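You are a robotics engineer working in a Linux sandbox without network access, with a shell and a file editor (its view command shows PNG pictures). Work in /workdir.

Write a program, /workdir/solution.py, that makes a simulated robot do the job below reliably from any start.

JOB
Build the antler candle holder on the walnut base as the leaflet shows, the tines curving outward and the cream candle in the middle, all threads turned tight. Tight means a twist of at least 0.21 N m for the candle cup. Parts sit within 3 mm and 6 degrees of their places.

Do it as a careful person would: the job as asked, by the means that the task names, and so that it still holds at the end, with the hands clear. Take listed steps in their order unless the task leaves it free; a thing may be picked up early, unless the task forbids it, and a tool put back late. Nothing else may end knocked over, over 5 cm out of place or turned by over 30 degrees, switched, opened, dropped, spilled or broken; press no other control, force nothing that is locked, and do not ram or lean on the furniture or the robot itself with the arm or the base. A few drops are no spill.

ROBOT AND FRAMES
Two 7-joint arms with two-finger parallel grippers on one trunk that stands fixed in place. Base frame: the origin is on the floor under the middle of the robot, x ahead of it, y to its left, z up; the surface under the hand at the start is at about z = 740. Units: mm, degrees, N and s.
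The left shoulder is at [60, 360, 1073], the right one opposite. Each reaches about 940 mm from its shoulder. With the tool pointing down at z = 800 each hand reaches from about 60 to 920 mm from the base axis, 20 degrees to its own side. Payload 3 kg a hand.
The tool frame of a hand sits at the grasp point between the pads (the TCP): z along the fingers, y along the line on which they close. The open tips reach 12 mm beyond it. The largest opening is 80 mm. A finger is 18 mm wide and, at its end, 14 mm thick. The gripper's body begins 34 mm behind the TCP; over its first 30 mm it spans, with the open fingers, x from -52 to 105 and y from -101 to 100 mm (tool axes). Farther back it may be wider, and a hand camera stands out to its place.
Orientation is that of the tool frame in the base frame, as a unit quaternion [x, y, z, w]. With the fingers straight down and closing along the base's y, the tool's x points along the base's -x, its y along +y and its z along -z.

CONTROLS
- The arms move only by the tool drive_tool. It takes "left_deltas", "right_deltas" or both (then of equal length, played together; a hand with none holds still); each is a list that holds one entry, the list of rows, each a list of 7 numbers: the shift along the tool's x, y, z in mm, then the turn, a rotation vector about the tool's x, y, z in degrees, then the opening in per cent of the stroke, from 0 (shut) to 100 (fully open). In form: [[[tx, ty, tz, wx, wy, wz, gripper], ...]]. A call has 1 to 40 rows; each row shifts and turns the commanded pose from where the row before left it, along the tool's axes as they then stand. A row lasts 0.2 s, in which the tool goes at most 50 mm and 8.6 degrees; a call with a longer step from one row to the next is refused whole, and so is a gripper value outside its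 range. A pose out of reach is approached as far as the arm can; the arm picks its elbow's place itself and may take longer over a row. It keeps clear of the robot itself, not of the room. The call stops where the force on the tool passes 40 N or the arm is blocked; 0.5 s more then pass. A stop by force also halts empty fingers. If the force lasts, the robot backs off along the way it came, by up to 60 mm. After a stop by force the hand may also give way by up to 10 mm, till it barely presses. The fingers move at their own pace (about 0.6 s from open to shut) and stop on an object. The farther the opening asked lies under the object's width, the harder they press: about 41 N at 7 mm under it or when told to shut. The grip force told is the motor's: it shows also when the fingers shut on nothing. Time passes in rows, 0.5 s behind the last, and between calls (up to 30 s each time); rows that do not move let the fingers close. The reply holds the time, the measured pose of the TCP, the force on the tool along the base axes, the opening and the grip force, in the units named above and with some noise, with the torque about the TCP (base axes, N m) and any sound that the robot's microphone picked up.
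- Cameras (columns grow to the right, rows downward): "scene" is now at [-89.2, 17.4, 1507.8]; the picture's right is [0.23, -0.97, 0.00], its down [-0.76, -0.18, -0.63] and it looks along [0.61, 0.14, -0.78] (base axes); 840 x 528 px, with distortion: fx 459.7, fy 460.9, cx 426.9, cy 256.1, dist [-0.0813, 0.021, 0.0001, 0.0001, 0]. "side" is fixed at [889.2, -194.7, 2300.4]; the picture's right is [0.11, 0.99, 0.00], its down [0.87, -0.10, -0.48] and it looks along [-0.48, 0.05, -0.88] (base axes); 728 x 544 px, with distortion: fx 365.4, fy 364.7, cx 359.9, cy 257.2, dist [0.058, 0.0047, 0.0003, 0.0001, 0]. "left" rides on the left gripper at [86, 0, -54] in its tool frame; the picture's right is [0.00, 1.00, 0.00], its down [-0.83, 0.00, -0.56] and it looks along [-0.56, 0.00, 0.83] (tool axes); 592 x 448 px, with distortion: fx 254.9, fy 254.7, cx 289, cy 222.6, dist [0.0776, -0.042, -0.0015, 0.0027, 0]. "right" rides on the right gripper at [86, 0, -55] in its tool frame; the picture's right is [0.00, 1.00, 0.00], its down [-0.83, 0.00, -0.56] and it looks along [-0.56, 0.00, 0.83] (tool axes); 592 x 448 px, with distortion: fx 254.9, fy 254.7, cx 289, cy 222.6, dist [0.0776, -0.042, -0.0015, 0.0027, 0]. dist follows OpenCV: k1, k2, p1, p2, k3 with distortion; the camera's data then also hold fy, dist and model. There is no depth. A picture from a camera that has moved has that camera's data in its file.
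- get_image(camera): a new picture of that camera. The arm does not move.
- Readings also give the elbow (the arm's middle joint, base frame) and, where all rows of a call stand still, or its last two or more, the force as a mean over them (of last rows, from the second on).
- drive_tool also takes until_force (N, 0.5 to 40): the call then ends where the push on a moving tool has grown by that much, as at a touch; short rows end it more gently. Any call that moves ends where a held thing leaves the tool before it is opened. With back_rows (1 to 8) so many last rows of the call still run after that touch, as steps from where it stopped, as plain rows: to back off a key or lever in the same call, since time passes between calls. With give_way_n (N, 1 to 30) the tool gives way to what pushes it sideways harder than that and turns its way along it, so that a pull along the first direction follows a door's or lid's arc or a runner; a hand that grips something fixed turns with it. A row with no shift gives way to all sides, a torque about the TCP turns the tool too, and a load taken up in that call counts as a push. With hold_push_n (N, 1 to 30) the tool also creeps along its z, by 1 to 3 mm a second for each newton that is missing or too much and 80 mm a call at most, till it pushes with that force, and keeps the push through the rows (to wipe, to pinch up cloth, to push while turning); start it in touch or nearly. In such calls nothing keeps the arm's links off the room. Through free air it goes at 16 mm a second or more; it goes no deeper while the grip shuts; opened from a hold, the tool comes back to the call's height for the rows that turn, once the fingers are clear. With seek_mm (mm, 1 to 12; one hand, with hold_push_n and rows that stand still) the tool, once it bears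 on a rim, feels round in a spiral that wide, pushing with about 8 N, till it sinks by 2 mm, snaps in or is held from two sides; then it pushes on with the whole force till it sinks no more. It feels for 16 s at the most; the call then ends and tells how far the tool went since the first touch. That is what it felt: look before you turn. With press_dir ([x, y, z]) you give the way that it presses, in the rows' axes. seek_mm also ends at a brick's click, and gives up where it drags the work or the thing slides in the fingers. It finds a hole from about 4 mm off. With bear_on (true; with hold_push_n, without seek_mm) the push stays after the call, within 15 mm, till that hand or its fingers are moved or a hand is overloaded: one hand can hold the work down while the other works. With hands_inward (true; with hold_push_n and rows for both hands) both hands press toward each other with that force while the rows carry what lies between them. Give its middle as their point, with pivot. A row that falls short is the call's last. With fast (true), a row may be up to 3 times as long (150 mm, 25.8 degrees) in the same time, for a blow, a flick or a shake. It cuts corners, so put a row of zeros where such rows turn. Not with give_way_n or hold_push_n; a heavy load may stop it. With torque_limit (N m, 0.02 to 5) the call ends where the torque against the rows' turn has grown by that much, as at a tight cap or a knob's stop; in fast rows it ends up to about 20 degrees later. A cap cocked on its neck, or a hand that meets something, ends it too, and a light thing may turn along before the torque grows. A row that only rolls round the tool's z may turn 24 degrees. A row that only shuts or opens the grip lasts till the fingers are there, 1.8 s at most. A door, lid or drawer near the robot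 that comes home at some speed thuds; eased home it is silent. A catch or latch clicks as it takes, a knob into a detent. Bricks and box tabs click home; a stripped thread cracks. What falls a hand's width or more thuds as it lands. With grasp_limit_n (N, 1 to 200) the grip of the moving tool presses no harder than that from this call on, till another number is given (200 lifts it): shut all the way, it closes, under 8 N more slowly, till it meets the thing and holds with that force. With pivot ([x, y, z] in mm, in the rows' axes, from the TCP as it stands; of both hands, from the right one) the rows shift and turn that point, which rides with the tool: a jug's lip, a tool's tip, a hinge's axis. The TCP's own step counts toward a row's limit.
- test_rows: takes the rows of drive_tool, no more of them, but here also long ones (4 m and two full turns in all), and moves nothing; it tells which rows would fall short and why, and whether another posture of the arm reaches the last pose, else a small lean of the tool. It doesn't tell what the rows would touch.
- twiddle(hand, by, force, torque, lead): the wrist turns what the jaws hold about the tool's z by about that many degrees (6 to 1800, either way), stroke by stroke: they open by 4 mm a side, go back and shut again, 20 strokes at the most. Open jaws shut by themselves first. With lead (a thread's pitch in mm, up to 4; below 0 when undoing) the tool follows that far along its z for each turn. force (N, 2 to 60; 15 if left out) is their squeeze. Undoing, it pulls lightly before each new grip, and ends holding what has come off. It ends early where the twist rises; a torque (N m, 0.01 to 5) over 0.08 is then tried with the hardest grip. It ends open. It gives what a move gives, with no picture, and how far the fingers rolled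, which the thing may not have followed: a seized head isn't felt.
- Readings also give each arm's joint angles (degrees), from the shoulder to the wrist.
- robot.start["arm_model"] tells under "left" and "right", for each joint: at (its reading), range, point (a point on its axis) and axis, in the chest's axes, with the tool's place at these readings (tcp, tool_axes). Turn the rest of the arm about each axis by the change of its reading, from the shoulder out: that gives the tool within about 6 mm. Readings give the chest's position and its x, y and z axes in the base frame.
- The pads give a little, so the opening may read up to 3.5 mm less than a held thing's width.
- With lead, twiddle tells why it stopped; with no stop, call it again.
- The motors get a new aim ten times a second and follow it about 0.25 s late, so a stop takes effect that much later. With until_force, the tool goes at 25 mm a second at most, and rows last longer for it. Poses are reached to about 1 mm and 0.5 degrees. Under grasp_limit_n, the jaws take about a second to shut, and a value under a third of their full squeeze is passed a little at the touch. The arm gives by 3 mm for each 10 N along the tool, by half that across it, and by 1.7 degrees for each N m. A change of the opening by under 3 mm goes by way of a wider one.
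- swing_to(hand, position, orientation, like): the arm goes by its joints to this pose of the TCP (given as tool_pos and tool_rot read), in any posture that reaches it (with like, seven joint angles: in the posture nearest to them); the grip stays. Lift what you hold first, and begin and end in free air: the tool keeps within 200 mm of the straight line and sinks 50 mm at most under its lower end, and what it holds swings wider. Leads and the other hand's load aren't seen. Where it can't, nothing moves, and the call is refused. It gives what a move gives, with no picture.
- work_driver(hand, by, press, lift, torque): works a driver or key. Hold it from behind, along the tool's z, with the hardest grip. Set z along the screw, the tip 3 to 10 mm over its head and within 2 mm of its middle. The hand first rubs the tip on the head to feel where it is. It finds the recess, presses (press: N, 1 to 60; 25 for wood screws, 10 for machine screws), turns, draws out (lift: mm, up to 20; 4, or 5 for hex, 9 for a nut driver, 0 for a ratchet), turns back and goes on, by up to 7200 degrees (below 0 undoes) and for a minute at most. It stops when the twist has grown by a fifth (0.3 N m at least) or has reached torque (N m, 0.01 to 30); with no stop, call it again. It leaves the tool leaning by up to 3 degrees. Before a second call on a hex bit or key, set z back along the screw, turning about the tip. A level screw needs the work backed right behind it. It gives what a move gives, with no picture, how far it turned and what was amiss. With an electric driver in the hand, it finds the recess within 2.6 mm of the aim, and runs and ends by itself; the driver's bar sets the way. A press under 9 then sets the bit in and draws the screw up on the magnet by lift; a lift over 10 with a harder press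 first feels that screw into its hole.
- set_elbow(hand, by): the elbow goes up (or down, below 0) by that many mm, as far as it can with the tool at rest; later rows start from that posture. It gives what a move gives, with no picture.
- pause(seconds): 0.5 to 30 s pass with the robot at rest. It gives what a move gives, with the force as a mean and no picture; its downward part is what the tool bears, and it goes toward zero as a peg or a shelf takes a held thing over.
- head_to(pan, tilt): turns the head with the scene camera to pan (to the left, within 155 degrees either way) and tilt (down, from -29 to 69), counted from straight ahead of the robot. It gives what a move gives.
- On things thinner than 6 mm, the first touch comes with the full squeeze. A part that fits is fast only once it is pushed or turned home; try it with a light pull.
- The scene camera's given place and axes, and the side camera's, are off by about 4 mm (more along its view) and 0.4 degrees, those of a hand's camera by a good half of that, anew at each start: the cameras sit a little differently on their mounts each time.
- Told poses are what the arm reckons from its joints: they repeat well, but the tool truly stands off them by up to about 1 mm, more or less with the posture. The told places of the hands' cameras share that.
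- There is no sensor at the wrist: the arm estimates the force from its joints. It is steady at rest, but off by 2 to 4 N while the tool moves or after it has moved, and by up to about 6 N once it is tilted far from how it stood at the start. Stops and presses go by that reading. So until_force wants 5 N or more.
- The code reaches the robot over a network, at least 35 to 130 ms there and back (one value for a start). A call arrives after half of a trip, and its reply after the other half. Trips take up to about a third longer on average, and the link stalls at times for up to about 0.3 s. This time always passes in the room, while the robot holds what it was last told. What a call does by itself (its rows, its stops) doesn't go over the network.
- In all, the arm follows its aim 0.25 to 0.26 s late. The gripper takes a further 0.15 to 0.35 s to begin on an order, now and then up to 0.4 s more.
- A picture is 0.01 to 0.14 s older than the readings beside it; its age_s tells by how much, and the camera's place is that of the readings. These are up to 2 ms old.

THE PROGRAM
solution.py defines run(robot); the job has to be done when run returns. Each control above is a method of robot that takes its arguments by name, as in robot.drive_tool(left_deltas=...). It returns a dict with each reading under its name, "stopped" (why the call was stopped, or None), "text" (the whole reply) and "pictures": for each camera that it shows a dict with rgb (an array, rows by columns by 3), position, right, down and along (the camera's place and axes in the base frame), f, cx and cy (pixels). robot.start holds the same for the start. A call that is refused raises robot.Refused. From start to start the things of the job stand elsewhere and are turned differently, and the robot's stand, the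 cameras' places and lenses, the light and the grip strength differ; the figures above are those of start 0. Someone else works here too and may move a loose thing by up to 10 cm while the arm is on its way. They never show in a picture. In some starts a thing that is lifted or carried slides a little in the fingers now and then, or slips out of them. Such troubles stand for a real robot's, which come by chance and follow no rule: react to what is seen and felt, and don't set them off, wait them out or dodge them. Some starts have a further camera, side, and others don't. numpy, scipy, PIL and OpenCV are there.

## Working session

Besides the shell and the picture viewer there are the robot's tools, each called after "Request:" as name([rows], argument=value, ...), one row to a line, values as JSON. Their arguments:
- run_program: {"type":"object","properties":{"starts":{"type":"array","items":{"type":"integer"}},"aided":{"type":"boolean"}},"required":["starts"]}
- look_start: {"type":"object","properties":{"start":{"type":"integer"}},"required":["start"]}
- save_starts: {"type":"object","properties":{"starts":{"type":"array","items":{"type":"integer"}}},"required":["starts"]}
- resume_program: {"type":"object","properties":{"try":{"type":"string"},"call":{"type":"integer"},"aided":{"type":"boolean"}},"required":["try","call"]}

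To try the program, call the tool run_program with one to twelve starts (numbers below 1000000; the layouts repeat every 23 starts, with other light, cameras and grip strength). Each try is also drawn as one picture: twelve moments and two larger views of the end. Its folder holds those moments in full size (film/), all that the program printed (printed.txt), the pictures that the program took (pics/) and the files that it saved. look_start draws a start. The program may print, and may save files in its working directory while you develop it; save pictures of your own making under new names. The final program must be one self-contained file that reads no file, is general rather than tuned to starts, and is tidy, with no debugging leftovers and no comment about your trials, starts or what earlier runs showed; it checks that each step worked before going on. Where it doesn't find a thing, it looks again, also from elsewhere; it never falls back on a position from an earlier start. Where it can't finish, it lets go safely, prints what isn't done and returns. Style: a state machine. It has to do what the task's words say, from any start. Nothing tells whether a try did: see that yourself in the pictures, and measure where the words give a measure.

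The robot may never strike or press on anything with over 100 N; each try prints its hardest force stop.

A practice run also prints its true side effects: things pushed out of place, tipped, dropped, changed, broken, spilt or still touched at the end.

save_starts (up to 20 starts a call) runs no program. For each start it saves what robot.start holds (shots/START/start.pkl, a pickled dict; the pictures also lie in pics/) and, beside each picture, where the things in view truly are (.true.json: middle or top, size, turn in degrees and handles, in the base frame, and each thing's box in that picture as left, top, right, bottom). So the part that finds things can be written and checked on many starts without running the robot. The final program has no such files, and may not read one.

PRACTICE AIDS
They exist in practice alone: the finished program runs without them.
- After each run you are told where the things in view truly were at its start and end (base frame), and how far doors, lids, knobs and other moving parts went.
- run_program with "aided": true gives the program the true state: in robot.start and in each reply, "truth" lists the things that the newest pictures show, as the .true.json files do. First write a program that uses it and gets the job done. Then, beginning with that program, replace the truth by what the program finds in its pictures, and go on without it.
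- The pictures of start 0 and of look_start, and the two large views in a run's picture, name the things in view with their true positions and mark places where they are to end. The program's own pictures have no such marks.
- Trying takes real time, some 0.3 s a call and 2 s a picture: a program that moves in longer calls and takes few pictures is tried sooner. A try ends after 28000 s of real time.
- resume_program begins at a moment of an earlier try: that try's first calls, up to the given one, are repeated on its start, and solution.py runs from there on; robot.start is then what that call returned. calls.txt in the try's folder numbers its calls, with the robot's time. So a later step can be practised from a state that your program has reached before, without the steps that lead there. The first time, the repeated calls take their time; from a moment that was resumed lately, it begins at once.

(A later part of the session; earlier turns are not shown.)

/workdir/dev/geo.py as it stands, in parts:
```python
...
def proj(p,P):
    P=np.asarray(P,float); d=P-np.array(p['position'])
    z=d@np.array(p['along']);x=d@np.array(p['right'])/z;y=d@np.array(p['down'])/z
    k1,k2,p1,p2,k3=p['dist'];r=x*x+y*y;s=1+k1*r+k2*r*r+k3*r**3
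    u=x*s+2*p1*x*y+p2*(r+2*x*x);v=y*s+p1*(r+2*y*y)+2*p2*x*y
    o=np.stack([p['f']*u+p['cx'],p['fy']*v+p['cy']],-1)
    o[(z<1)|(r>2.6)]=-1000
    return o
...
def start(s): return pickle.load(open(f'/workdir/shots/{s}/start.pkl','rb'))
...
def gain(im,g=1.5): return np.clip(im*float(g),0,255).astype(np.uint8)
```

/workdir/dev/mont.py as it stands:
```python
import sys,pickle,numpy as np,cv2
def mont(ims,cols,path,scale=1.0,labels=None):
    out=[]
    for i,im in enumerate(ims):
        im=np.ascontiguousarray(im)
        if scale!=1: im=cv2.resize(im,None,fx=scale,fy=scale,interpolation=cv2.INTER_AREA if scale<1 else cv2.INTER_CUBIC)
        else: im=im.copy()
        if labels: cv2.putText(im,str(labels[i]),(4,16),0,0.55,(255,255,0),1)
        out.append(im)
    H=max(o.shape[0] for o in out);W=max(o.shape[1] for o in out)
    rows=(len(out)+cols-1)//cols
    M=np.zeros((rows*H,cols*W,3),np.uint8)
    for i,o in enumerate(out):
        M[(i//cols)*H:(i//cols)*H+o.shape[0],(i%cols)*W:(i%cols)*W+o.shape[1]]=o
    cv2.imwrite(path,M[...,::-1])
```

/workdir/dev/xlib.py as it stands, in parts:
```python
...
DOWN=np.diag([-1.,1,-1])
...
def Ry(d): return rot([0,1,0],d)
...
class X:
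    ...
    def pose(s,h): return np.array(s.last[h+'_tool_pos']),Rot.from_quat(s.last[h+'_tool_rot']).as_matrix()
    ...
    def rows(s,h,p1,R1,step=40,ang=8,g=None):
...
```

View /workdir/v/a.png

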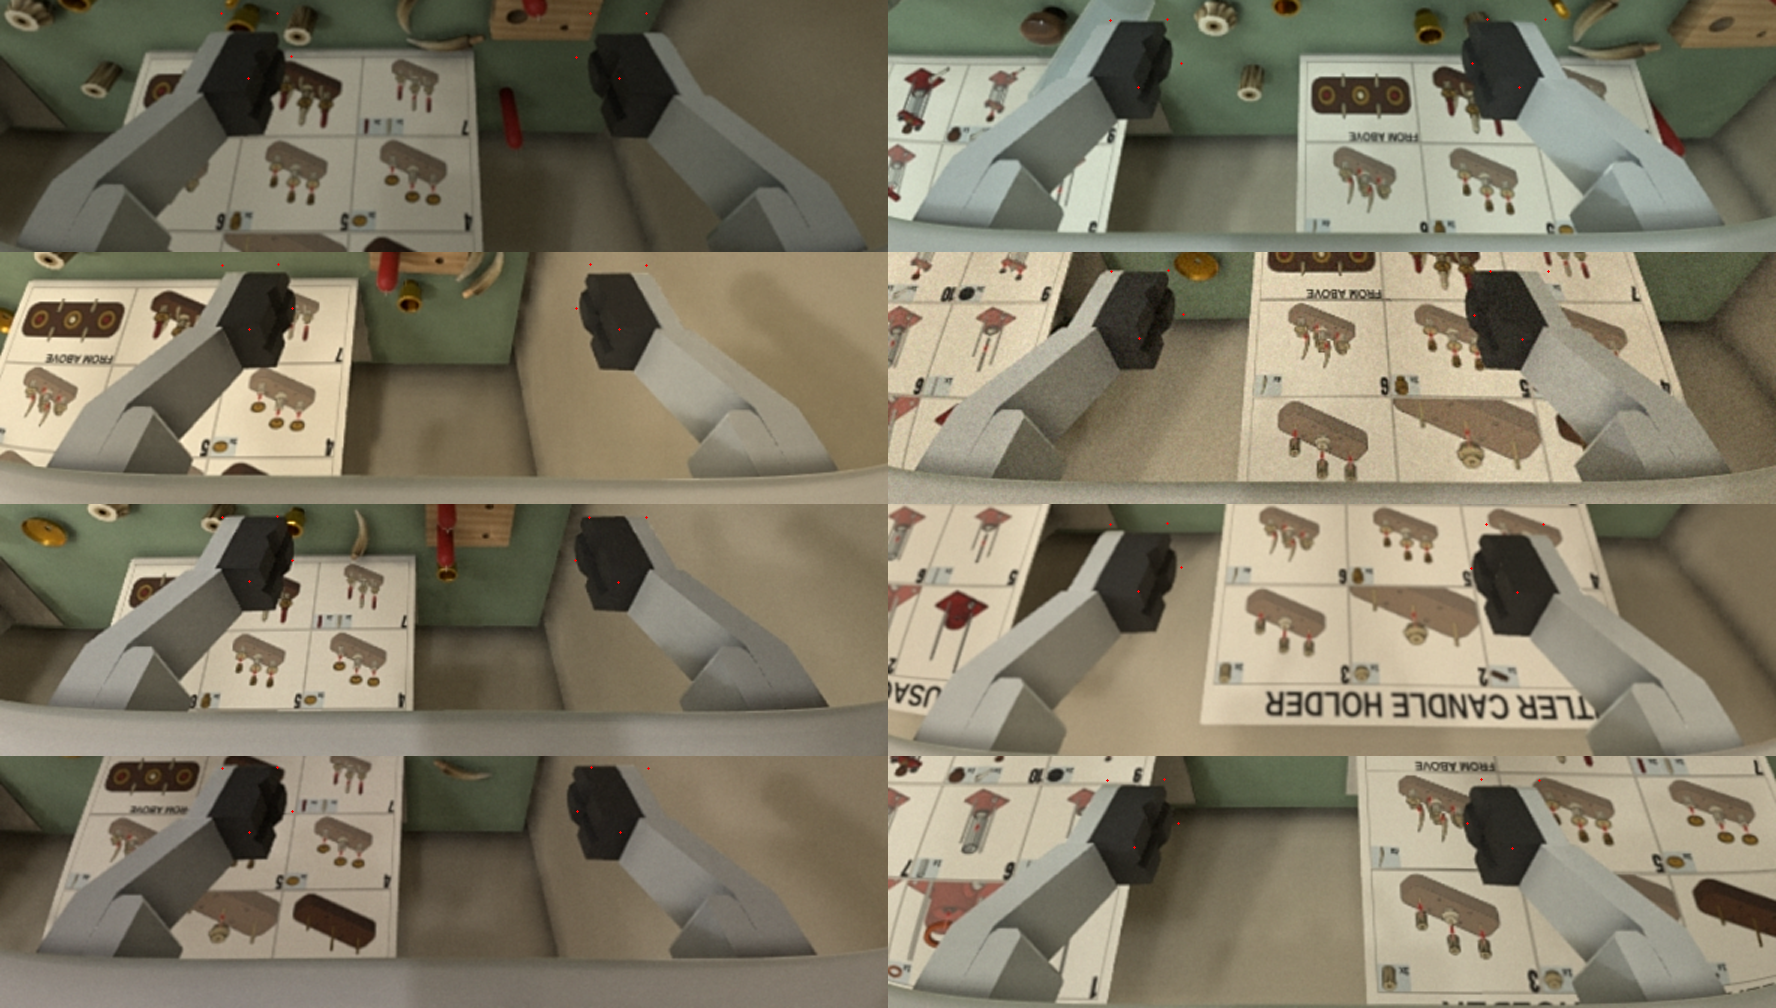

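```bash
cd /workdir; cat > dev/m2.py <<'E'
import sys;sys.path.insert(0,'dev')
from mont import *
from geo import *
np.set_printoptions(suppress=True,precision=2,linewidth=170)
def chroma(rgb,s=0.8):
    L=np.log(cv2.GaussianBlur(rgb.astype(np.float32),(0,0),s)+3)
    return np.stack([L[...,0]-L[...,1],L[...,2]-L[...,1],L[...,1]],-1)
def tablecol(p):
    X,Y=np.meshgrid(np.arange(300,820,8.),np.arange(-300,500,8.))
    uv=proj(p,np.stack([X,Y,X*0+740],-1).reshape(-1,3)).round().astype(int)
    H,W=p['rgb'].shape[:2];ok=(uv[:,0]>=0)&(uv[:,0]<W)&(uv[:,1]>=0)&(uv[:,1]<H)
    c=chroma(p['rgb'],1.5)[uv[ok,1],uv[ok,0]]
    s=c[:,0]+0.5*c[:,1]
    m=np.median(c[c[:,0]<np.percentile(c[:,0],25)],0)
    for i in range(5):
        k=np.linalg.norm(c[:,:2]-m[:2],axis=1)<0.08;m=np.median(c[k],0)
    return m,chroma(p['rgb'])[uv[ok,1],uv[ok,0]][k].std(0)
if __name__=='__main__':
  ims=[];M=[]
  for s in range(40):
    d=start(s)
    for c in('scene','left','right'):
        p=d['pictures'][c];m,sd=tablecol(p);M.append(np.r_[m,sd])
        if (s,c) in((1,'right'),(5,'scene'),(7,'left'),(21,'left')):
            C=chroma(p['rgb'])-m
            ims+=[gain(p['rgb'],1.3)[:448,-592:],cv2.applyColorMap(np.clip(128+C[...,0]*400,0,255).astype(np.uint8),cv2.COLORMAP_JET)[:448,-592:,::-1],cv2.applyColorMap(np.clip(128+C[...,1]*400,0,255).astype(np.uint8),cv2.COLORMAP_JET)[:448,-592:,::-1]]
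  print(np.percentile(M,[0,10,50,90,100],axis=0).round(3))
  mont(ims,3,'v/a.png',.8)
E
python3 dev/m2.py
```

```text
[[-0.16 -0.31  4.01  0.01  0.02  0.13]
 [-0.12 -0.28  4.18  0.01  0.02  0.15]
 [-0.08 -0.25  4.32  0.01  0.03  0.17]
 [-0.05 -0.22  4.45  0.02  0.03  0.19]
 [-0.01 -0.2   4.57  0.02  0.03  0.21]]
```

View /workdir/v/a.png

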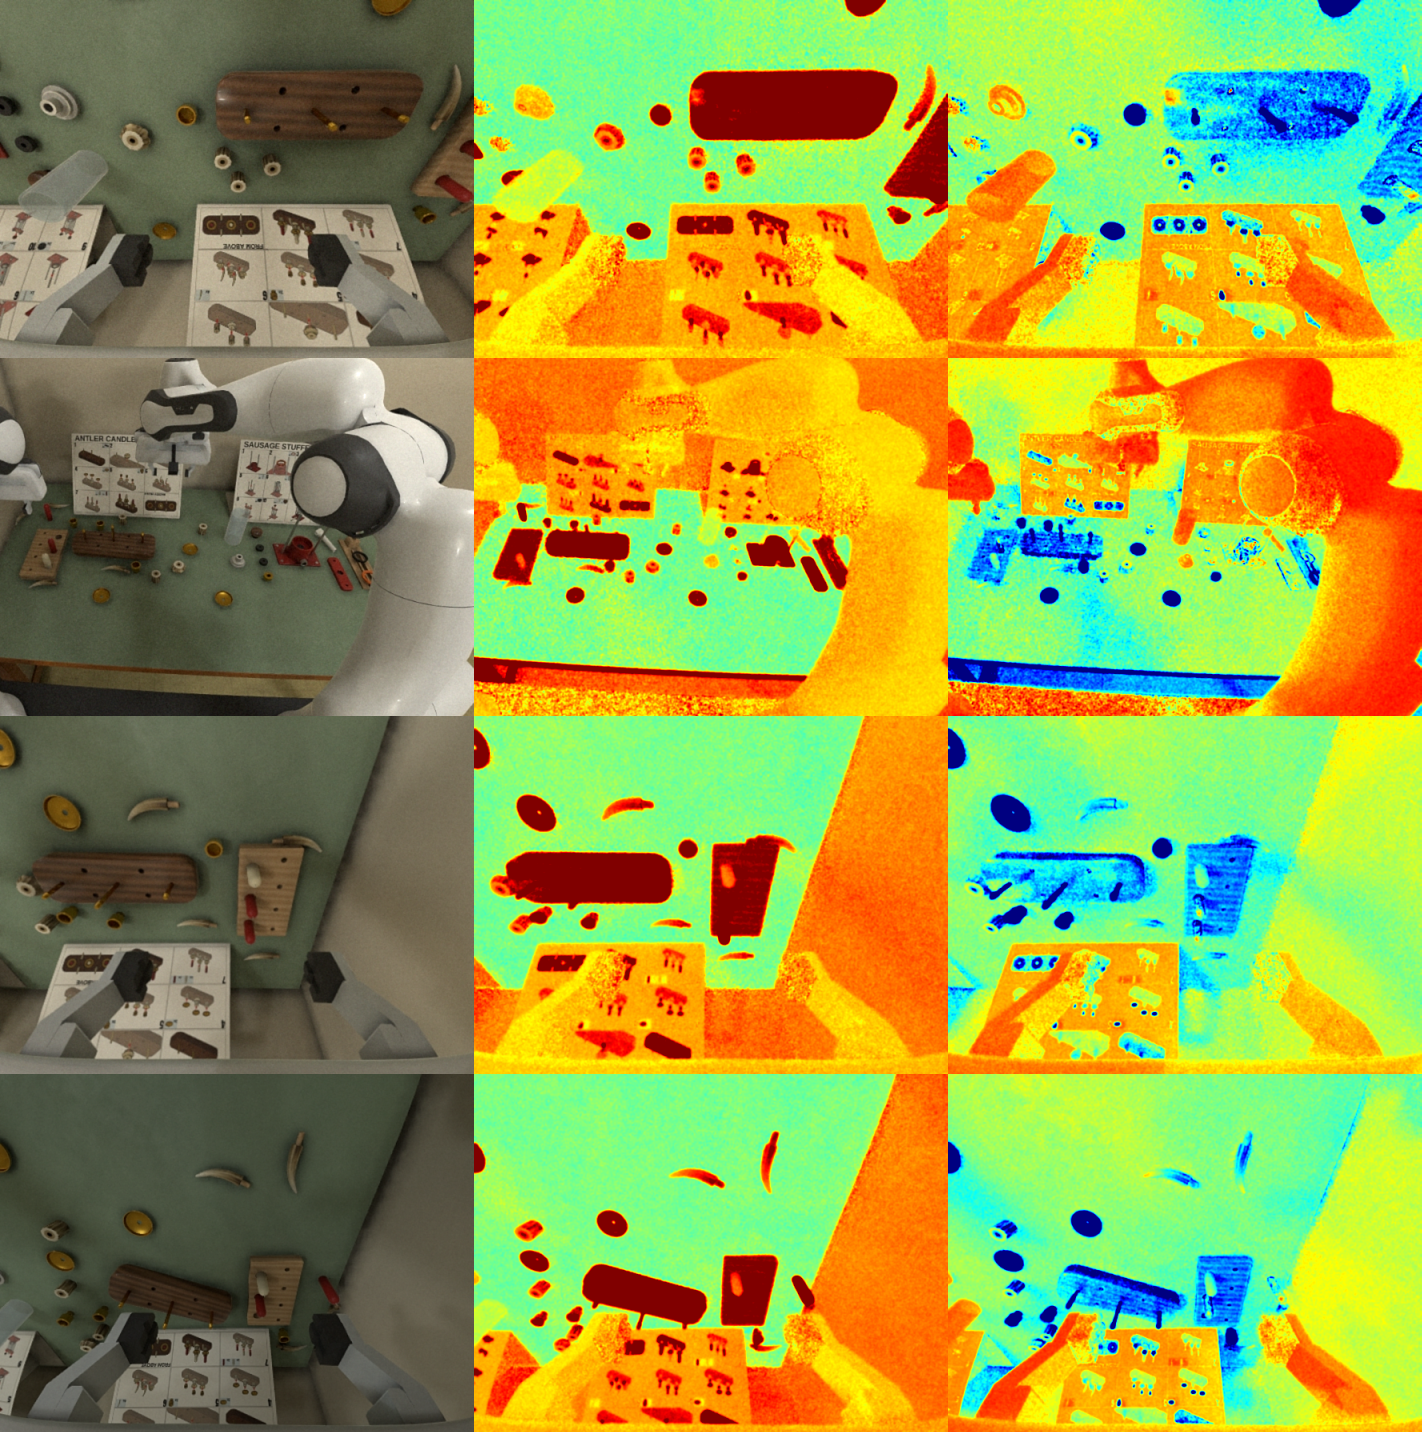

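```bash
cd /workdir; cat > dev/e4.py <<'E'
def proj(p,P):
    P=np.asarray(P,float); d=P-np.array(p['position'])
    z=d@np.array(p['along']);x=d@np.array(p['right'])/z;y=d@np.array(p['down'])/z
    k1,k2,p1,p2,k3=p['dist'];r=x*x+y*y;s=1+k1*r+k2*r*r+k3*r**3
    u=x*s+2*p1*x*y+p2*(r+2*x*x);v=y*s+p1*(r+2*y*y)+2*p2*x*y
    o=np.stack([p['f']*u+p['cx'],p['fy']*v+p['cy']],-1)
    o[(z<1)|(r>2.6)]=-1000
    return o
def wall(start):
    X,Y=np.meshgrid(np.arange(300,900,4.),np.arange(-300,1000,2.),indexing='ij');G=0
    for c in('scene','left'):
        p=start['pictures'][c];L=np.log(cv2.GaussianBlur(p['rgb'].astype(np.float32),(0,0),1.2)+3)
        uv=proj(p,np.stack([X,Y,X*0+740],-1)).astype(np.float32)
        a=cv2.remap(L[...,0]-L[...,1],uv[...,0],uv[...,1],cv2.INTER_LINEAR,borderValue=9)
        G=G|(a<np.percentile(a[a<2],15)+.06)
    return Y[0][np.nonzero(G.mean(0)>.3)[0].max()]
CP=np.array([86,0,-54.5])
def run(robot):
    x=X(robot);w=wall(robot.start);print('wall',w,time.time()%10000)
    R=Ry(15)@DOWN
    cmd={h:x.pose(h) for h in('left','right')}
    yw=w-170
    seq=[((430,130),(430,-280)),((700,130),(700,-280)),((700,min(yw,380)),(660,-70)),((430,min(yw,380)),(430,-70))]
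    if yw>450: seq+=[((430,yw),None),((680,yw),None)]
    log=[]
    for L,Rr in seq:
        goal={h:np.array([*c,1110])-R@CP for h,c in(('left',L),('right',Rr)) if c}
        n=int(max(np.linalg.norm(goal[h]-cmd[h][0]) for h in goal)/30)+2;k={}
        s=np.diff(.5-.5*np.cos(np.linspace(0,np.pi,n+1)))
        for h in goal:
            p0,R0=cmd[h];wv=Rot.from_matrix(R0.T@R).as_rotvec();rows=[]
            for f in s:
                rows.append([*map(float,R0.T@(goal[h]-p0)*f),*map(float,np.degrees(wv)*f),100]);R0=R0@Rot.from_rotvec(wv*f).as_matrix()
            k[h+'_deltas']=[rows];cmd[h]=(goal[h],R)
        t0=time.time();r=robot.drive_tool(**k);t1=time.time();r2=robot.pause(seconds=1);t2=time.time()
        for h in goal:
            p=robot.get_image(camera=h)['pictures'][h];Rm=Rot.from_quat(r2[h+'_tool_rot']).as_matrix()
            log.append((h,p,{a:b for a,b in r2.items() if a!='pictures'}))
            print(h[0],(r[h+'_tool_pos']-goal[h]).round(1),(r2[h+'_tool_pos']-goal[h]).round(1),(Rm.T@(p['position']-r2[h+'_tool_pos'])).round(1),Rot.from_matrix(R.T@Rm).as_rotvec(degrees=True).round(1),r2[h+'_elbow'])
        print('t',r['t'],r2['t'],'real %.1f %.1f %.1f'%(t1-t0,t2-t1,time.time()-t2),r['stopped'])
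    pickle.dump(log,open('survey.pkl','wb'));print(time.time()%10000)
E
cat dev/xlib.py dev/e4.py > solution.py
```

```text
(no output)
```

Request:
run_program(starts=[0,4,7,8,20,21], aided=true)

```text
start 0: the program ran to its end; ended at 18 s after 16 calls; force stops 0; side effects: none; picture: runs/006_start0/film.png
truly, at the start (base frame, mm): walnut base middle [624.0, 117.0, 797.0], turned -90.0 degrees; knobbly antler crown middle [744.0, -187.0, 753.0], turned 103.0 degrees; antler sleeve middle [761.0, 119.0, 757.0], turned -1.0 degrees; drip pan middle [540.0, -114.0, 745.0], turned -68.0 degrees; candle middle [669.0, 370.0, 783.0], turned 90.0 degrees; antler sleeve middle [866.0, -158.0, 757.0], turned 159.0 degrees; drip pan middle [353.0, -5.0, 745.0], turned 91.0 degrees; candle middle [599.0, 370.0, 783.0], turned 90.0 degrees; antler sleeve middle [543.0, -212.0, 757.0], turned -150.0 degrees; drip pan middle [498.0, 71.0, 745.0], turned 77.0 degrees; candle middle [923.0, 380.0, 778.0], turned 170.0 degrees; antler tine middle [486.0, 199.0, 746.0], turned -89.0 degrees; antler tine middle [519.0, 495.0, 746.0], turned -129.0 degrees; antler tine middle [746.0, 249.0, 746.0], turned -127.0 degrees; antler tine middle [803.0, 291.0, 746.0], turned -142.0 degrees; candle cup middle [393.0, 188.0, 756.0], turned -50.0 degrees
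truly, at the end (base frame, mm): walnut base middle [624.0, 117.0, 797.0], turned -90.0 degrees; knobbly antler crown middle [744.0, -187.0, 753.0], turned 103.0 degrees; antler sleeve middle [761.0, 119.0, 757.0], turned -1.0 degrees; drip pan middle [540.0, -114.0, 745.0], turned -68.0 degrees; candle middle [669.0, 370.0, 783.0], turned 90.0 degrees; antler sleeve middle [866.0, -158.0, 757.0], turned 159.0 degrees; drip pan middle [353.0, -5.0, 745.0], turned 91.0 degrees; candle middle [599.0, 370.0, 783.0], turned 90.0 degrees; antler sleeve middle [543.0, -212.0, 757.0], turned -150.0 degrees; drip pan middle [498.0, 71.0, 745.0], turned 77.0 degrees; candle middle [923.0, 380.0, 778.0], turned 170.0 degrees; antler tine middle [486.0, 199.0, 746.0], turned -89.0 degrees; antler tine middle [519.0, 495.0, 746.0], turned -129.0 degrees; antler tine middle [746.0, 249.0, 746.0], turned -127.0 degrees; antler tine middle [803.0, 291.0, 746.0], turned -142.0 degrees; candle cup middle [393.0, 188.0, 756.0], turned -50.0 degrees
wall 546.0 3234.8074901103973
l [0.2 0.  0. ] [ 0.5 -0.1  0.2] [ 86.6   0.2 -55.5] [ 0.   0.1 -0.1] [141.1, 322.9, 1386.9]
r [-0.9 -0.4  0.3] [-0.9  0.1  0.2] [ 85.   -1.  -53.5] [-0.1 -0.1 -0.1] [105.9, -358.2, 1395.9]
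t 2.5 4.1 real 3.1 1.6 3.4 None
l [-16.5  -0.3  -0.8] [-16.6  -0.2  -0.6] [ 86.    0.5 -56. ] [ 0.  -0.1 -0.1] [361.1, 270.0, 1160.0]
r [-7.6 -0.8 -0.1] [-7.6 -0.4 -0.1] [ 85.   -1.1 -53.8] [-0.1 -0.1 -0. ] [339.1, -320.9, 1237.9]
t 7.0 8.6 real 3.8 3.0 3.8 None
l [-16.2   0.4  -0.5] [-16.2  -0.2  -0.3] [ 86.2   0.4 -55.5] [ 0.   0.1 -0.1] [328.8, 373.1, 1257.9]
r [-6.9 -0.3  0.5] [-6.9 -0.7  0.3] [ 85.2  -1.  -53.5] [ 0.  -0.1  0. ] [333.0, -246.9, 1211.8]
t 11.6 13.2 real 3.4 1.7 4.6 None
l [-16.2   0.1  -0.2] [-16.3   0.   -0.2] [ 86.2   0.5 -55.8] [ 0.   0.1 -0.1] [85.1, 356.0, 1398.9]
r [-7.7  0.2 -0.2] [-7.4  0.  -0.2] [ 84.5  -0.9 -53.7] [ 0.  -0.1 -0.1] [152.1, -303.1, 1381.0]
t 16.1 17.7 real 3.1 1.6 3.1 None
3270.9634788036346

start 4: the program ran to its end; ended at 17 s after 16 calls; force stops 0; side effects: none; picture: runs/006_start4/film.png
truly, at the start (base frame, mm): walnut base middle [678.0, 142.0, 797.0], turned -90.0 degrees; knobbly antler crown middle [802.0, -1.0, 753.0], turned -63.0 degrees; antler sleeve middle [509.0, -89.0, 757.0], turned -175.0 degrees; drip pan middle [520.0, 81.0, 745.0], turned 141.0 degrees; candle middle [704.0, 343.0, 783.0], turned 93.0 degrees; antler sleeve middle [853.0, -231.0, 757.0], turned -75.0 degrees; drip pan middle [452.0, -241.0, 745.0], turned -113.0 degrees; candle middle [635.0, 339.0, 783.0], turned 93.0 degrees; antler sleeve middle [716.0, -57.0, 757.0], turned -137.0 degrees; drip pan middle [621.0, -170.0, 745.0], turned -20.0 degrees; candle middle [746.0, 487.0, 778.0], turned 45.0 degrees; antler tine middle [498.0, 197.0, 746.0], turned -73.0 degrees; antler tine middle [531.0, 167.0, 746.0], turned 90.0 degrees; antler tine middle [830.0, 326.0, 755.0], turned 133.0 degrees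; antler tine middle [902.0, 417.0, 746.0], turned -7.0 degrees; candle cup middle [529.0, 275.0, 756.0], turned 80.0 degrees
truly, at the end (base frame, mm): walnut base middle [678.0, 142.0, 797.0], turned -90.0 degrees; knobbly antler crown middle [802.0, -1.0, 753.0], turned -63.0 degrees; antler sleeve middle [509.0, -89.0, 757.0], turned -175.0 degrees; drip pan middle [520.0, 81.0, 745.0], turned 141.0 degrees; candle middle [704.0, 343.0, 783.0], turned 93.0 degrees; antler sleeve middle [853.0, -231.0, 757.0], turned -75.0 degrees; drip pan middle [452.0, -241.0, 745.0], turned -113.0 degrees; candle middle [635.0, 339.0, 783.0], turned 93.0 degrees; antler sleeve middle [716.0, -57.0, 757.0], turned -137.0 degrees; drip pan middle [621.0, -170.0, 745.0], turned -20.0 degrees; candle middle [746.0, 487.0, 778.0], turned 45.0 degrees; antler tine middle [498.0, 197.0, 746.0], turned -73.0 degrees; antler tine middle [531.0, 167.0, 746.0], turned 90.0 degrees; antler tine middle [830.0, 326.0, 755.0], turned 133.0 degrees; antler tine middle [902.0, 417.0, 746.0], turned -7.0 degrees; candle cup middle [529.0, 275.0, 756.0], turned 80.0 degrees
wall 542.0 3232.382784843445
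l [-0.7  0.   0.7] [-0.6  0.3  0.6] [ 86.7  -0.  -55.3] [ 0.   0.1 -0.1] [140.1, 324.1, 1388.1]
r [0.1 0.3 0.2] [0.2 0.2 0.2] [ 84.7  -0.8 -53.7] [-0.1  0.1 -0. ] [107.0, -357.9, 1396.1]
t 2.6 4.2 real 3.0 1.5 3.3 None
l [-15.9   0.1  -0.2] [-16.3   0.4   0. ] [ 86.8   0.3 -54.9] [ 0.   0.1 -0.1] [361.9, 269.1, 1158.9]
r [-6.6  0.2 -0.5] [-6.7  0.3 -0.4] [ 84.5  -0.7 -54. ] [-0.1  0.1 -0. ] [341.0, -319.9, 1234.9]
t 6.8 8.3 real 3.9 2.7 3.4 None
l [-16.8   1.   -0.6] [-16.6   0.1  -0.4] [ 86.9   0.2 -55.4] [ 0.   0.1 -0.1] [328.0, 369.9, 1259.2]
r [-6.9  0.5  0.3] [-6.8  0.3  0.2] [ 84.4  -0.9 -53.6] [-0.1  0.1 -0. ] [334.1, -246.0, 1208.1]
t 11.0 12.5 real 4.4 1.7 3.3 None
l [-16.8   0.1  -0.6] [-16.5   0.1  -0.5] [ 86.9   0.1 -55.5] [ 0.   0.1 -0.1] [85.1, 357.0, 1399.2]
r [-6.4  0.3 -0.1] [-6.3  0.3 -0.2] [ 84.4  -0.8 -53.6] [-0.1  0.1 -0. ] [151.9, -303.0, 1380.9]
t 15.2 16.8 real 3.3 1.6 2.8 None
3267.349542617798

start 7: the program ran to its end; ended at 18 s after 16 calls; force stops 0; side effects: none; picture: runs/006_start7/film.png
truly, at the start (base frame, mm): walnut base middle [624.0, 167.0, 797.0], turned -90.0 degrees; knobbly antler crown middle [647.0, -24.0, 753.0], turned 164.0 degrees; antler sleeve middle [745.0, -35.0, 757.0], turned 32.0 degrees; drip pan middle [412.0, 38.0, 745.0], turned -19.0 degrees; candle middle [669.0, 420.0, 783.0], turned 90.0 degrees; antler sleeve middle [609.0, -109.0, 757.0], turned 13.0 degrees; drip pan middle [508.0, 100.0, 745.0], turned 81.0 degrees; candle middle [599.0, 420.0, 783.0], turned 90.0 degrees; antler sleeve middle [377.0, -103.0, 757.0], turned -60.0 degrees; drip pan middle [457.0, -73.0, 745.0], turned 155.0 degrees; candle middle [739.0, 420.0, 783.0], turned 90.0 degrees; antler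 tine middle [501.0, 248.0, 746.0], turned 167.0 degrees; antler tine middle [560.0, 503.0, 747.0], turned 47.0 degrees; antler tine middle [759.0, 298.0, 746.0], turned 154.0 degrees; antler tine middle [877.0, 463.0, 746.0], turned 166.0 degrees; candle cup middle [558.0, 349.0, 756.0], turned -132.0 degrees
truly, at the end (base frame, mm): walnut base middle [624.0, 167.0, 797.0], turned -90.0 degrees; knobbly antler crown middle [647.0, -24.0, 753.0], turned 164.0 degrees; antler sleeve middle [745.0, -35.0, 757.0], turned 32.0 degrees; drip pan middle [412.0, 38.0, 745.0], turned -19.0 degrees; candle middle [669.0, 420.0, 783.0], turned 90.0 degrees; antler sleeve middle [609.0, -109.0, 757.0], turned 13.0 degrees; drip pan middle [508.0, 100.0, 745.0], turned 81.0 degrees; candle middle [599.0, 420.0, 783.0], turned 90.0 degrees; antler sleeve middle [377.0, -103.0, 757.0], turned -60.0 degrees; drip pan middle [457.0, -73.0, 745.0], turned 155.0 degrees; candle middle [739.0, 420.0, 783.0], turned 90.0 degrees; antler tine middle [501.0, 248.0, 746.0], turned 167.0 degrees; antler tine middle [560.0, 503.0, 747.0], turned 47.0 degrees; antler tine middle [759.0, 298.0, 746.0], turned 154.0 degrees; antler tine middle [877.0, 463.0, 746.0], turned 166.0 degrees; candle cup middle [558.0, 349.0, 756.0], turned -132.0 degrees
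wall 588.0 3272.636610031128
l [-0.8 -0.6  0. ] [ 0.  -0.2 -0.2] [ 86.1   0.3 -55.9] [-0.1  0.1  0.1] [140.9, 323.1, 1387.2]
r [-0.2 -0.7 -0.2] [-0.2 -0.4  0. ] [ 85.1  -1.1 -54. ] [-0.  -0.1  0.1] [105.9, -355.1, 1396.0]
t 2.6 4.3 real 3.1 1.9 3.0 None
l [-16.6  -0.1  -0.3] [-16.8  -0.3  -0.3] [ 86.3   0.2 -55.8] [-0.   0.1  0.1] [362.2, 270.2, 1159.0]
r [-7.1 -0.3 -0.2] [-7.2 -0.2 -0.3] [ 85.   -0.9 -53.7] [ 0.1 -0.1  0.1] [340.0, -325.0, 1238.0]
t 7.0 8.6 real 3.6 2.5 2.8 None
l [-16.3  -0.1  -0.7] [-16.4  -0.3  -0.2] [ 86.2   0.2 -55.5] [-0.   0.1  0.1] [329.0, 376.9, 1258.0]
r [-7.  -0.5  0.2] [-7.  -0.7  0.2] [ 85.   -1.1 -53.7] [ 0.1 -0.1  0.1] [335.1, -250.1, 1210.9]
t 11.6 13.2 real 3.0 1.6 3.4 None
l [-16.1   0.2  -0.1] [-15.9   0.1  -0.2] [ 86.6   0.4 -55.7] [-0.1  0.1  0.1] [85.9, 354.9, 1398.9]
r [-7.2 -0.3 -0.4] [-6.9 -0.5 -0.6] [ 85.   -0.9 -53.8] [-0.  -0.1  0.1] [153.0, -305.0, 1381.0]
t 16.0 17.6 real 3.0 1.8 3.3 None
3305.479530096054

start 8: the program ran to its end; ended at 18 s after 16 calls; force stops 0; side effects: none; picture: runs/006_start8/film.png
truly, at the start (base frame, mm): walnut base middle [581.0, 246.0, 797.0], turned 174.0 degrees; knobbly antler crown middle [684.0, -25.0, 753.0], turned -58.0 degrees; antler sleeve middle [557.0, -170.0, 757.0], turned -69.0 degrees; drip pan middle [651.0, -164.0, 745.0], turned 44.0 degrees; candle middle [700.0, 364.0, 783.0], turned 87.0 degrees; antler sleeve middle [853.0, -180.0, 757.0], turned -107.0 degrees; drip pan middle [578.0, -259.0, 745.0], turned -109.0 degrees; candle middle [630.0, 368.0, 783.0], turned 87.0 degrees; antler sleeve middle [814.0, 144.0, 757.0], turned -68.0 degrees; drip pan middle [821.0, -18.0, 745.0], turned 128.0 degrees; candle middle [770.0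, 361.0, 783.0], turned 87.0 degrees; antler tine middle [610.0, 526.0, 746.0], turned -113.0 degrees; antler tine middle [631.0, 104.0, 746.0], turned 70.0 degrees; antler tine middle [876.0, 451.0, 746.0], turned 12.0 degrees; antler tine middle [798.0, 270.0, 746.0], turned 86.0 degrees; candle cup middle [596.0, 15.0, 756.0], turned -81.0 degrees
truly, at the end (base frame, mm): walnut base middle [581.0, 246.0, 797.0], turned 174.0 degrees; knobbly antler crown middle [684.0, -25.0, 753.0], turned -58.0 degrees; antler sleeve middle [557.0, -170.0, 757.0], turned -69.0 degrees; drip pan middle [651.0, -164.0, 745.0], turned 44.0 degrees; candle middle [700.0, 364.0, 783.0], turned 87.0 degrees; antler sleeve middle [853.0, -180.0, 757.0], turned -107.0 degrees; drip pan middle [578.0, -259.0, 745.0], turned -109.0 degrees; candle middle [630.0, 368.0, 783.0], turned 87.0 degrees; antler sleeve middle [814.0, 144.0, 757.0], turned -68.0 degrees; drip pan middle [821.0, -18.0, 745.0], turned 128.0 degrees; candle middle [770.0, 361.0, 783.0], turned 87.0 degrees; antler tine middle [610.0, 526.0, 746.0], turned -113.0 degrees; antler tine middle [631.0, 104.0, 746.0], turned 70.0 degrees; antler tine middle [876.0, 451.0, 746.0], turned 12.0 degrees; antler tine middle [798.0, 270.0, 746.0], turned 86.0 degrees; candle cup middle [596.0, 15.0, 756.0], turned -81.0 degrees
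wall 540.0 3233.736231327057
l [-0.1 -0.3  0.1] [-0.1 -0.1  0. ] [ 85.8  -0.1 -56. ] [-0.1 -0.1  0.2] [140.0, 324.1, 1387.1]
r [ 0.4 -0.1  0.5] [0.4 0.1 0.3] [ 86.4  -0.4 -53.2] [ 0.1 -0.2  0. ] [105.9, -357.0, 1396.0]
t 2.6 4.2 real 2.8 1.6 3.5 None
l [-16.2   0.6  -0.8] [-16.4   0.4  -0.5] [ 85.6   0.4 -56. ] [-0.1 -0.1  0.2] [361.1, 271.0, 1164.0]
r [-6.5 -0.2 -0.4] [-6.4 -0.1 -0.1] [ 86.5  -0.6 -53.3] [ 0.1 -0.2  0.1] [340.1, -320.0, 1236.0]
t 7.2 8.7 real 3.6 2.8 3.7 None
l [-16.2   0.2  -1.3] [-16.3   0.1  -1. ] [ 85.9   0.3 -56. ] [-0.1 -0.1  0.2] [327.9, 372.0, 1259.0]
r [-5.9 -0.2 -0.3] [-5.9 -0.7  0.1] [ 86.5  -0.7 -52.9] [ 0.1 -0.2  0.1] [333.8, -246.0, 1209.0]
t 11.4 13.0 real 3.3 2.0 3.2 None
l [-16.6   0.   -0.9] [-16.3   0.2  -1. ] [ 85.6   0.  -55.8] [-0.1 -0.1  0.2] [85.0, 354.9, 1398.9]
r [-7.  -0.3  0. ] [-6.6 -0.5 -0.1] [ 86.4  -0.4 -53.3] [ 0.1 -0.2  0. ] [152.2, -303.0, 1380.9]
t 15.7 17.3 real 3.4 1.5 3.0 None
3268.34658575058

start 20: the program ran to its end; ended at 18 s after 16 calls; force stops 0; side effects: none; picture: runs/006_start20/film.png
truly, at the start (base frame, mm): walnut base middle [631.0, 164.0, 797.0], turned -4.0 degrees; knobbly antler crown middle [633.0, -142.0, 753.0], turned -164.0 degrees; antler sleeve middle [705.0, -94.0, 757.0], turned 48.0 degrees; drip pan middle [489.0, -11.0, 745.0], turned 22.0 degrees; candle middle [608.0, 400.0, 783.0], turned 106.0 degrees; antler sleeve middle [774.0, -73.0, 757.0], turned -170.0 degrees; drip pan middle [625.0, -28.0, 745.0], turned 152.0 degrees; candle middle [691.0, 267.0, 778.0], turned 124.0 degrees; antler sleeve middle [764.0, -146.0, 757.0], turned -26.0 degrees; drip pan middle [421.0, -116.0, 745.0], turned -139.0 degrees; candle middle [676.0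, 419.0, 783.0], turned 106.0 degrees; antler tine middle [467.0, 322.0, 750.0], turned -92.0 degrees; antler tine middle [512.0, 281.0, 746.0], turned 72.0 degrees; antler tine middle [712.0, 518.0, 754.0], turned -94.0 degrees; antler tine middle [828.0, 464.0, 746.0], turned 140.0 degrees; candle cup middle [704.0, -21.0, 756.0], turned 169.0 degrees
truly, at the end (base frame, mm): walnut base middle [631.0, 164.0, 797.0], turned -4.0 degrees; knobbly antler crown middle [633.0, -142.0, 753.0], turned -164.0 degrees; antler sleeve middle [705.0, -94.0, 757.0], turned 48.0 degrees; drip pan middle [489.0, -11.0, 745.0], turned 22.0 degrees; candle middle [608.0, 400.0, 783.0], turned 106.0 degrees; antler sleeve middle [774.0, -73.0, 757.0], turned -170.0 degrees; drip pan middle [625.0, -28.0, 745.0], turned 152.0 degrees; candle middle [691.0, 267.0, 778.0], turned 124.0 degrees; antler sleeve middle [764.0, -146.0, 757.0], turned -26.0 degrees; drip pan middle [421.0, -116.0, 745.0], turned -139.0 degrees; candle middle [676.0, 419.0, 783.0], turned 106.0 degrees; antler tine middle [467.0, 322.0, 750.0], turned -92.0 degrees; antler tine middle [512.0, 281.0, 746.0], turned 72.0 degrees; antler tine middle [712.0, 518.0, 754.0], turned -94.0 degrees; antler tine middle [828.0, 464.0, 746.0], turned 140.0 degrees; candle cup middle [704.0, -21.0, 756.0], turned 169.0 degrees
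wall 554.0 3273.0241491794586
l [-0.4 -0.1  0.2] [0. 0. 0.] [ 85.7  -0.4 -55.5] [ 0.1 -0.2  0.1] [139.0, 323.9, 1388.2]
r [ 0.  -0.5 -0.4] [ 0.1 -0.4 -0.5] [ 86.1   0.9 -53.5] [-0.1 -0.1 -0.1] [105.8, -351.9, 1395.8]
t 3.0 4.6 real 3.2 1.8 3.1 None
l [-15.2   0.9  -1. ] [-15.7   0.7  -0.6] [ 85.6   0.  -55.6] [ 0.2 -0.1  0. ] [363.9, 266.9, 1146.0]
r [-6.6 -0.5 -0.3] [-6.7 -0.3 -0.4] [ 86.2   0.8 -53.8] [-0.1 -0.1 -0.2] [340.9, -330.0, 1236.8]
t 7.4 8.9 real 3.2 2.5 2.7 None
l [-16.4   0.4  -1. ] [-16.3   0.3  -0.9] [ 85.8  -0.2 -55.8] [ 0.2 -0.2  0.1] [327.8, 376.1, 1259.1]
r [-7.1  0.2  0. ] [-7.  -0.3  0.2] [ 86.2   1.2 -53.8] [-0.2 -0.1 -0.3] [336.0, -252.0, 1210.0]
t 11.7 13.3 real 2.5 1.3 3.2 None
l [-16.3   0.1  -0.5] [-16.1   0.1  -0.5] [ 85.7  -0.1 -55.6] [ 0.1 -0.2  0.1] [85.0, 356.1, 1399.1]
r [-6.4 -0.6 -0.6] [-6.4 -0.8 -0.8] [ 86.2   1.  -54.1] [-0.1 -0.1 -0.1] [153.9, -307.2, 1381.0]
t 16.1 17.7 real 2.8 1.2 2.9 None
3303.505576133728

start 21: the program ran to its end; ended at 26 s after 22 calls; force stops 0; side effects: none; picture: runs/006_start21/film.png
truly, at the start (base frame, mm): walnut base middle [662.0, 238.0, 797.0], turned -111.0 degrees; knobbly antler crown middle [880.0, -58.0, 753.0], turned -176.0 degrees; antler sleeve middle [639.0, -18.0, 757.0], turned 145.0 degrees; drip pan middle [563.0, -1.0, 745.0], turned -139.0 degrees; candle middle [661.0, 448.0, 783.0], turned 91.0 degrees; antler sleeve middle [481.0, 33.0, 757.0], turned 96.0 degrees; drip pan middle [343.0, -16.0, 745.0], turned 48.0 degrees; candle middle [591.0, 447.0, 783.0], turned 91.0 degrees; antler sleeve middle [809.0, 7.0, 757.0], turned -101.0 degrees; drip pan middle [469.0, 193.0, 745.0], turned 47.0 degrees; candle middle [620.0, 601.0, 778.0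], turned 123.0 degrees; antler tine middle [382.0, 365.0, 746.0], turned 142.0 degrees; antler tine middle [360.0, 490.0, 746.0], turned -113.0 degrees; antler tine middle [735.0, 653.0, 746.0], turned 95.0 degrees; antler tine middle [898.0, 568.0, 746.0], turned -34.0 degrees; candle cup middle [824.0, 531.0, 756.0], turned 1.0 degrees
truly, at the end (base frame, mm): walnut base middle [662.0, 238.0, 797.0], turned -111.0 degrees; knobbly antler crown middle [880.0, -58.0, 753.0], turned -176.0 degrees; antler sleeve middle [639.0, -18.0, 757.0], turned 145.0 degrees; drip pan middle [563.0, -1.0, 745.0], turned -139.0 degrees; candle middle [661.0, 448.0, 783.0], turned 91.0 degrees; antler sleeve middle [481.0, 33.0, 757.0], turned 96.0 degrees; drip pan middle [343.0, -16.0, 745.0], turned 48.0 degrees; candle middle [591.0, 447.0, 783.0], turned 91.0 degrees; antler sleeve middle [809.0, 7.0, 757.0], turned -101.0 degrees; drip pan middle [469.0, 193.0, 745.0], turned 47.0 degrees; candle middle [620.0, 601.0, 778.0], turned 123.0 degrees; antler tine middle [382.0, 365.0, 746.0], turned 142.0 degrees; antler tine middle [360.0, 490.0, 746.0], turned -113.0 degrees; antler tine middle [735.0, 653.0, 746.0], turned 95.0 degrees; antler tine middle [898.0, 568.0, 746.0], turned -34.0 degrees; candle cup middle [824.0, 531.0, 756.0], turned 1.0 degrees
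wall 646.0 3232.4124274253845
l [-0.8 -0.4  0.5] [-0.3 -0.4  0.8] [ 85.8   0.5 -55.8] [-0.1  0.1  0.1] [140.0, 324.0, 1387.0]
r [ 0.  -0.5  0.5] [0.1 0.2 0. ] [ 85.8  -1.2 -53.7] [ 0.1 -0.1  0.2] [106.2, -353.9, 1396.0]
t 2.9 4.5 real 3.2 1.7 3.3 None
l [-16.4   0.1  -0.3] [-16.7   0.    0. ] [ 85.9   0.2 -55.9] [-0.1  0.1  0.1] [363.2, 268.0, 1154.1]
r [-6.3 -0.2 -0.3] [-6.4 -0.3 -0.2] [ 85.7  -1.3 -53.4] [ 0.1 -0.1  0.2] [341.0, -326.0, 1236.1]
t 7.4 9.0 real 3.9 2.9 3.0 None
l [-16.6   0.1   0.1] [-16.6  -0.6   0. ] [ 86.    0.7 -55.9] [-0.1  0.1  0.1] [328.8, 374.1, 1258.2]
r [-6.5 -0.1  0.1] [-6.5 -0.4  0. ] [ 85.8  -1.1 -53.3] [ 0.1 -0.1  0.2] [334.9, -249.9, 1210.2]
t 11.8 13.4 real 3.0 1.9 3.7 None
l [-15.9   0.   -0.1] [-15.8   0.   -0.2] [ 85.9   0.5 -55.8] [-0.1  0.1  0.1] [85.8, 357.2, 1398.9]
r [-6.9 -0.3 -0.2] [-6.5 -0.5 -0.4] [ 85.8  -1.2 -53.4] [ 0.1 -0.1  0.2] [152.9, -306.1, 1381.1]
t 16.2 17.8 real 3.2 1.6 3.4 None
l [-15.8   0.1  -0.2] [-15.8   0.   -0.3] [ 86.1   0.3 -56. ] [-0.1  0.1  0.1] [96.9, 369.9, 1397.0]
t 19.6 21.2 real 2.2 2.4 1.3 None
l [-16.   -0.7   0.5] [-16.2  -0.4   0.5] [ 85.7   0.1 -55.7] [-0.1  0.1  0.1] [315.0, 401.0, 1273.1]
t 23.9 25.6 real 2.5 1.5 2.2 None
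3279.2233130931854
```

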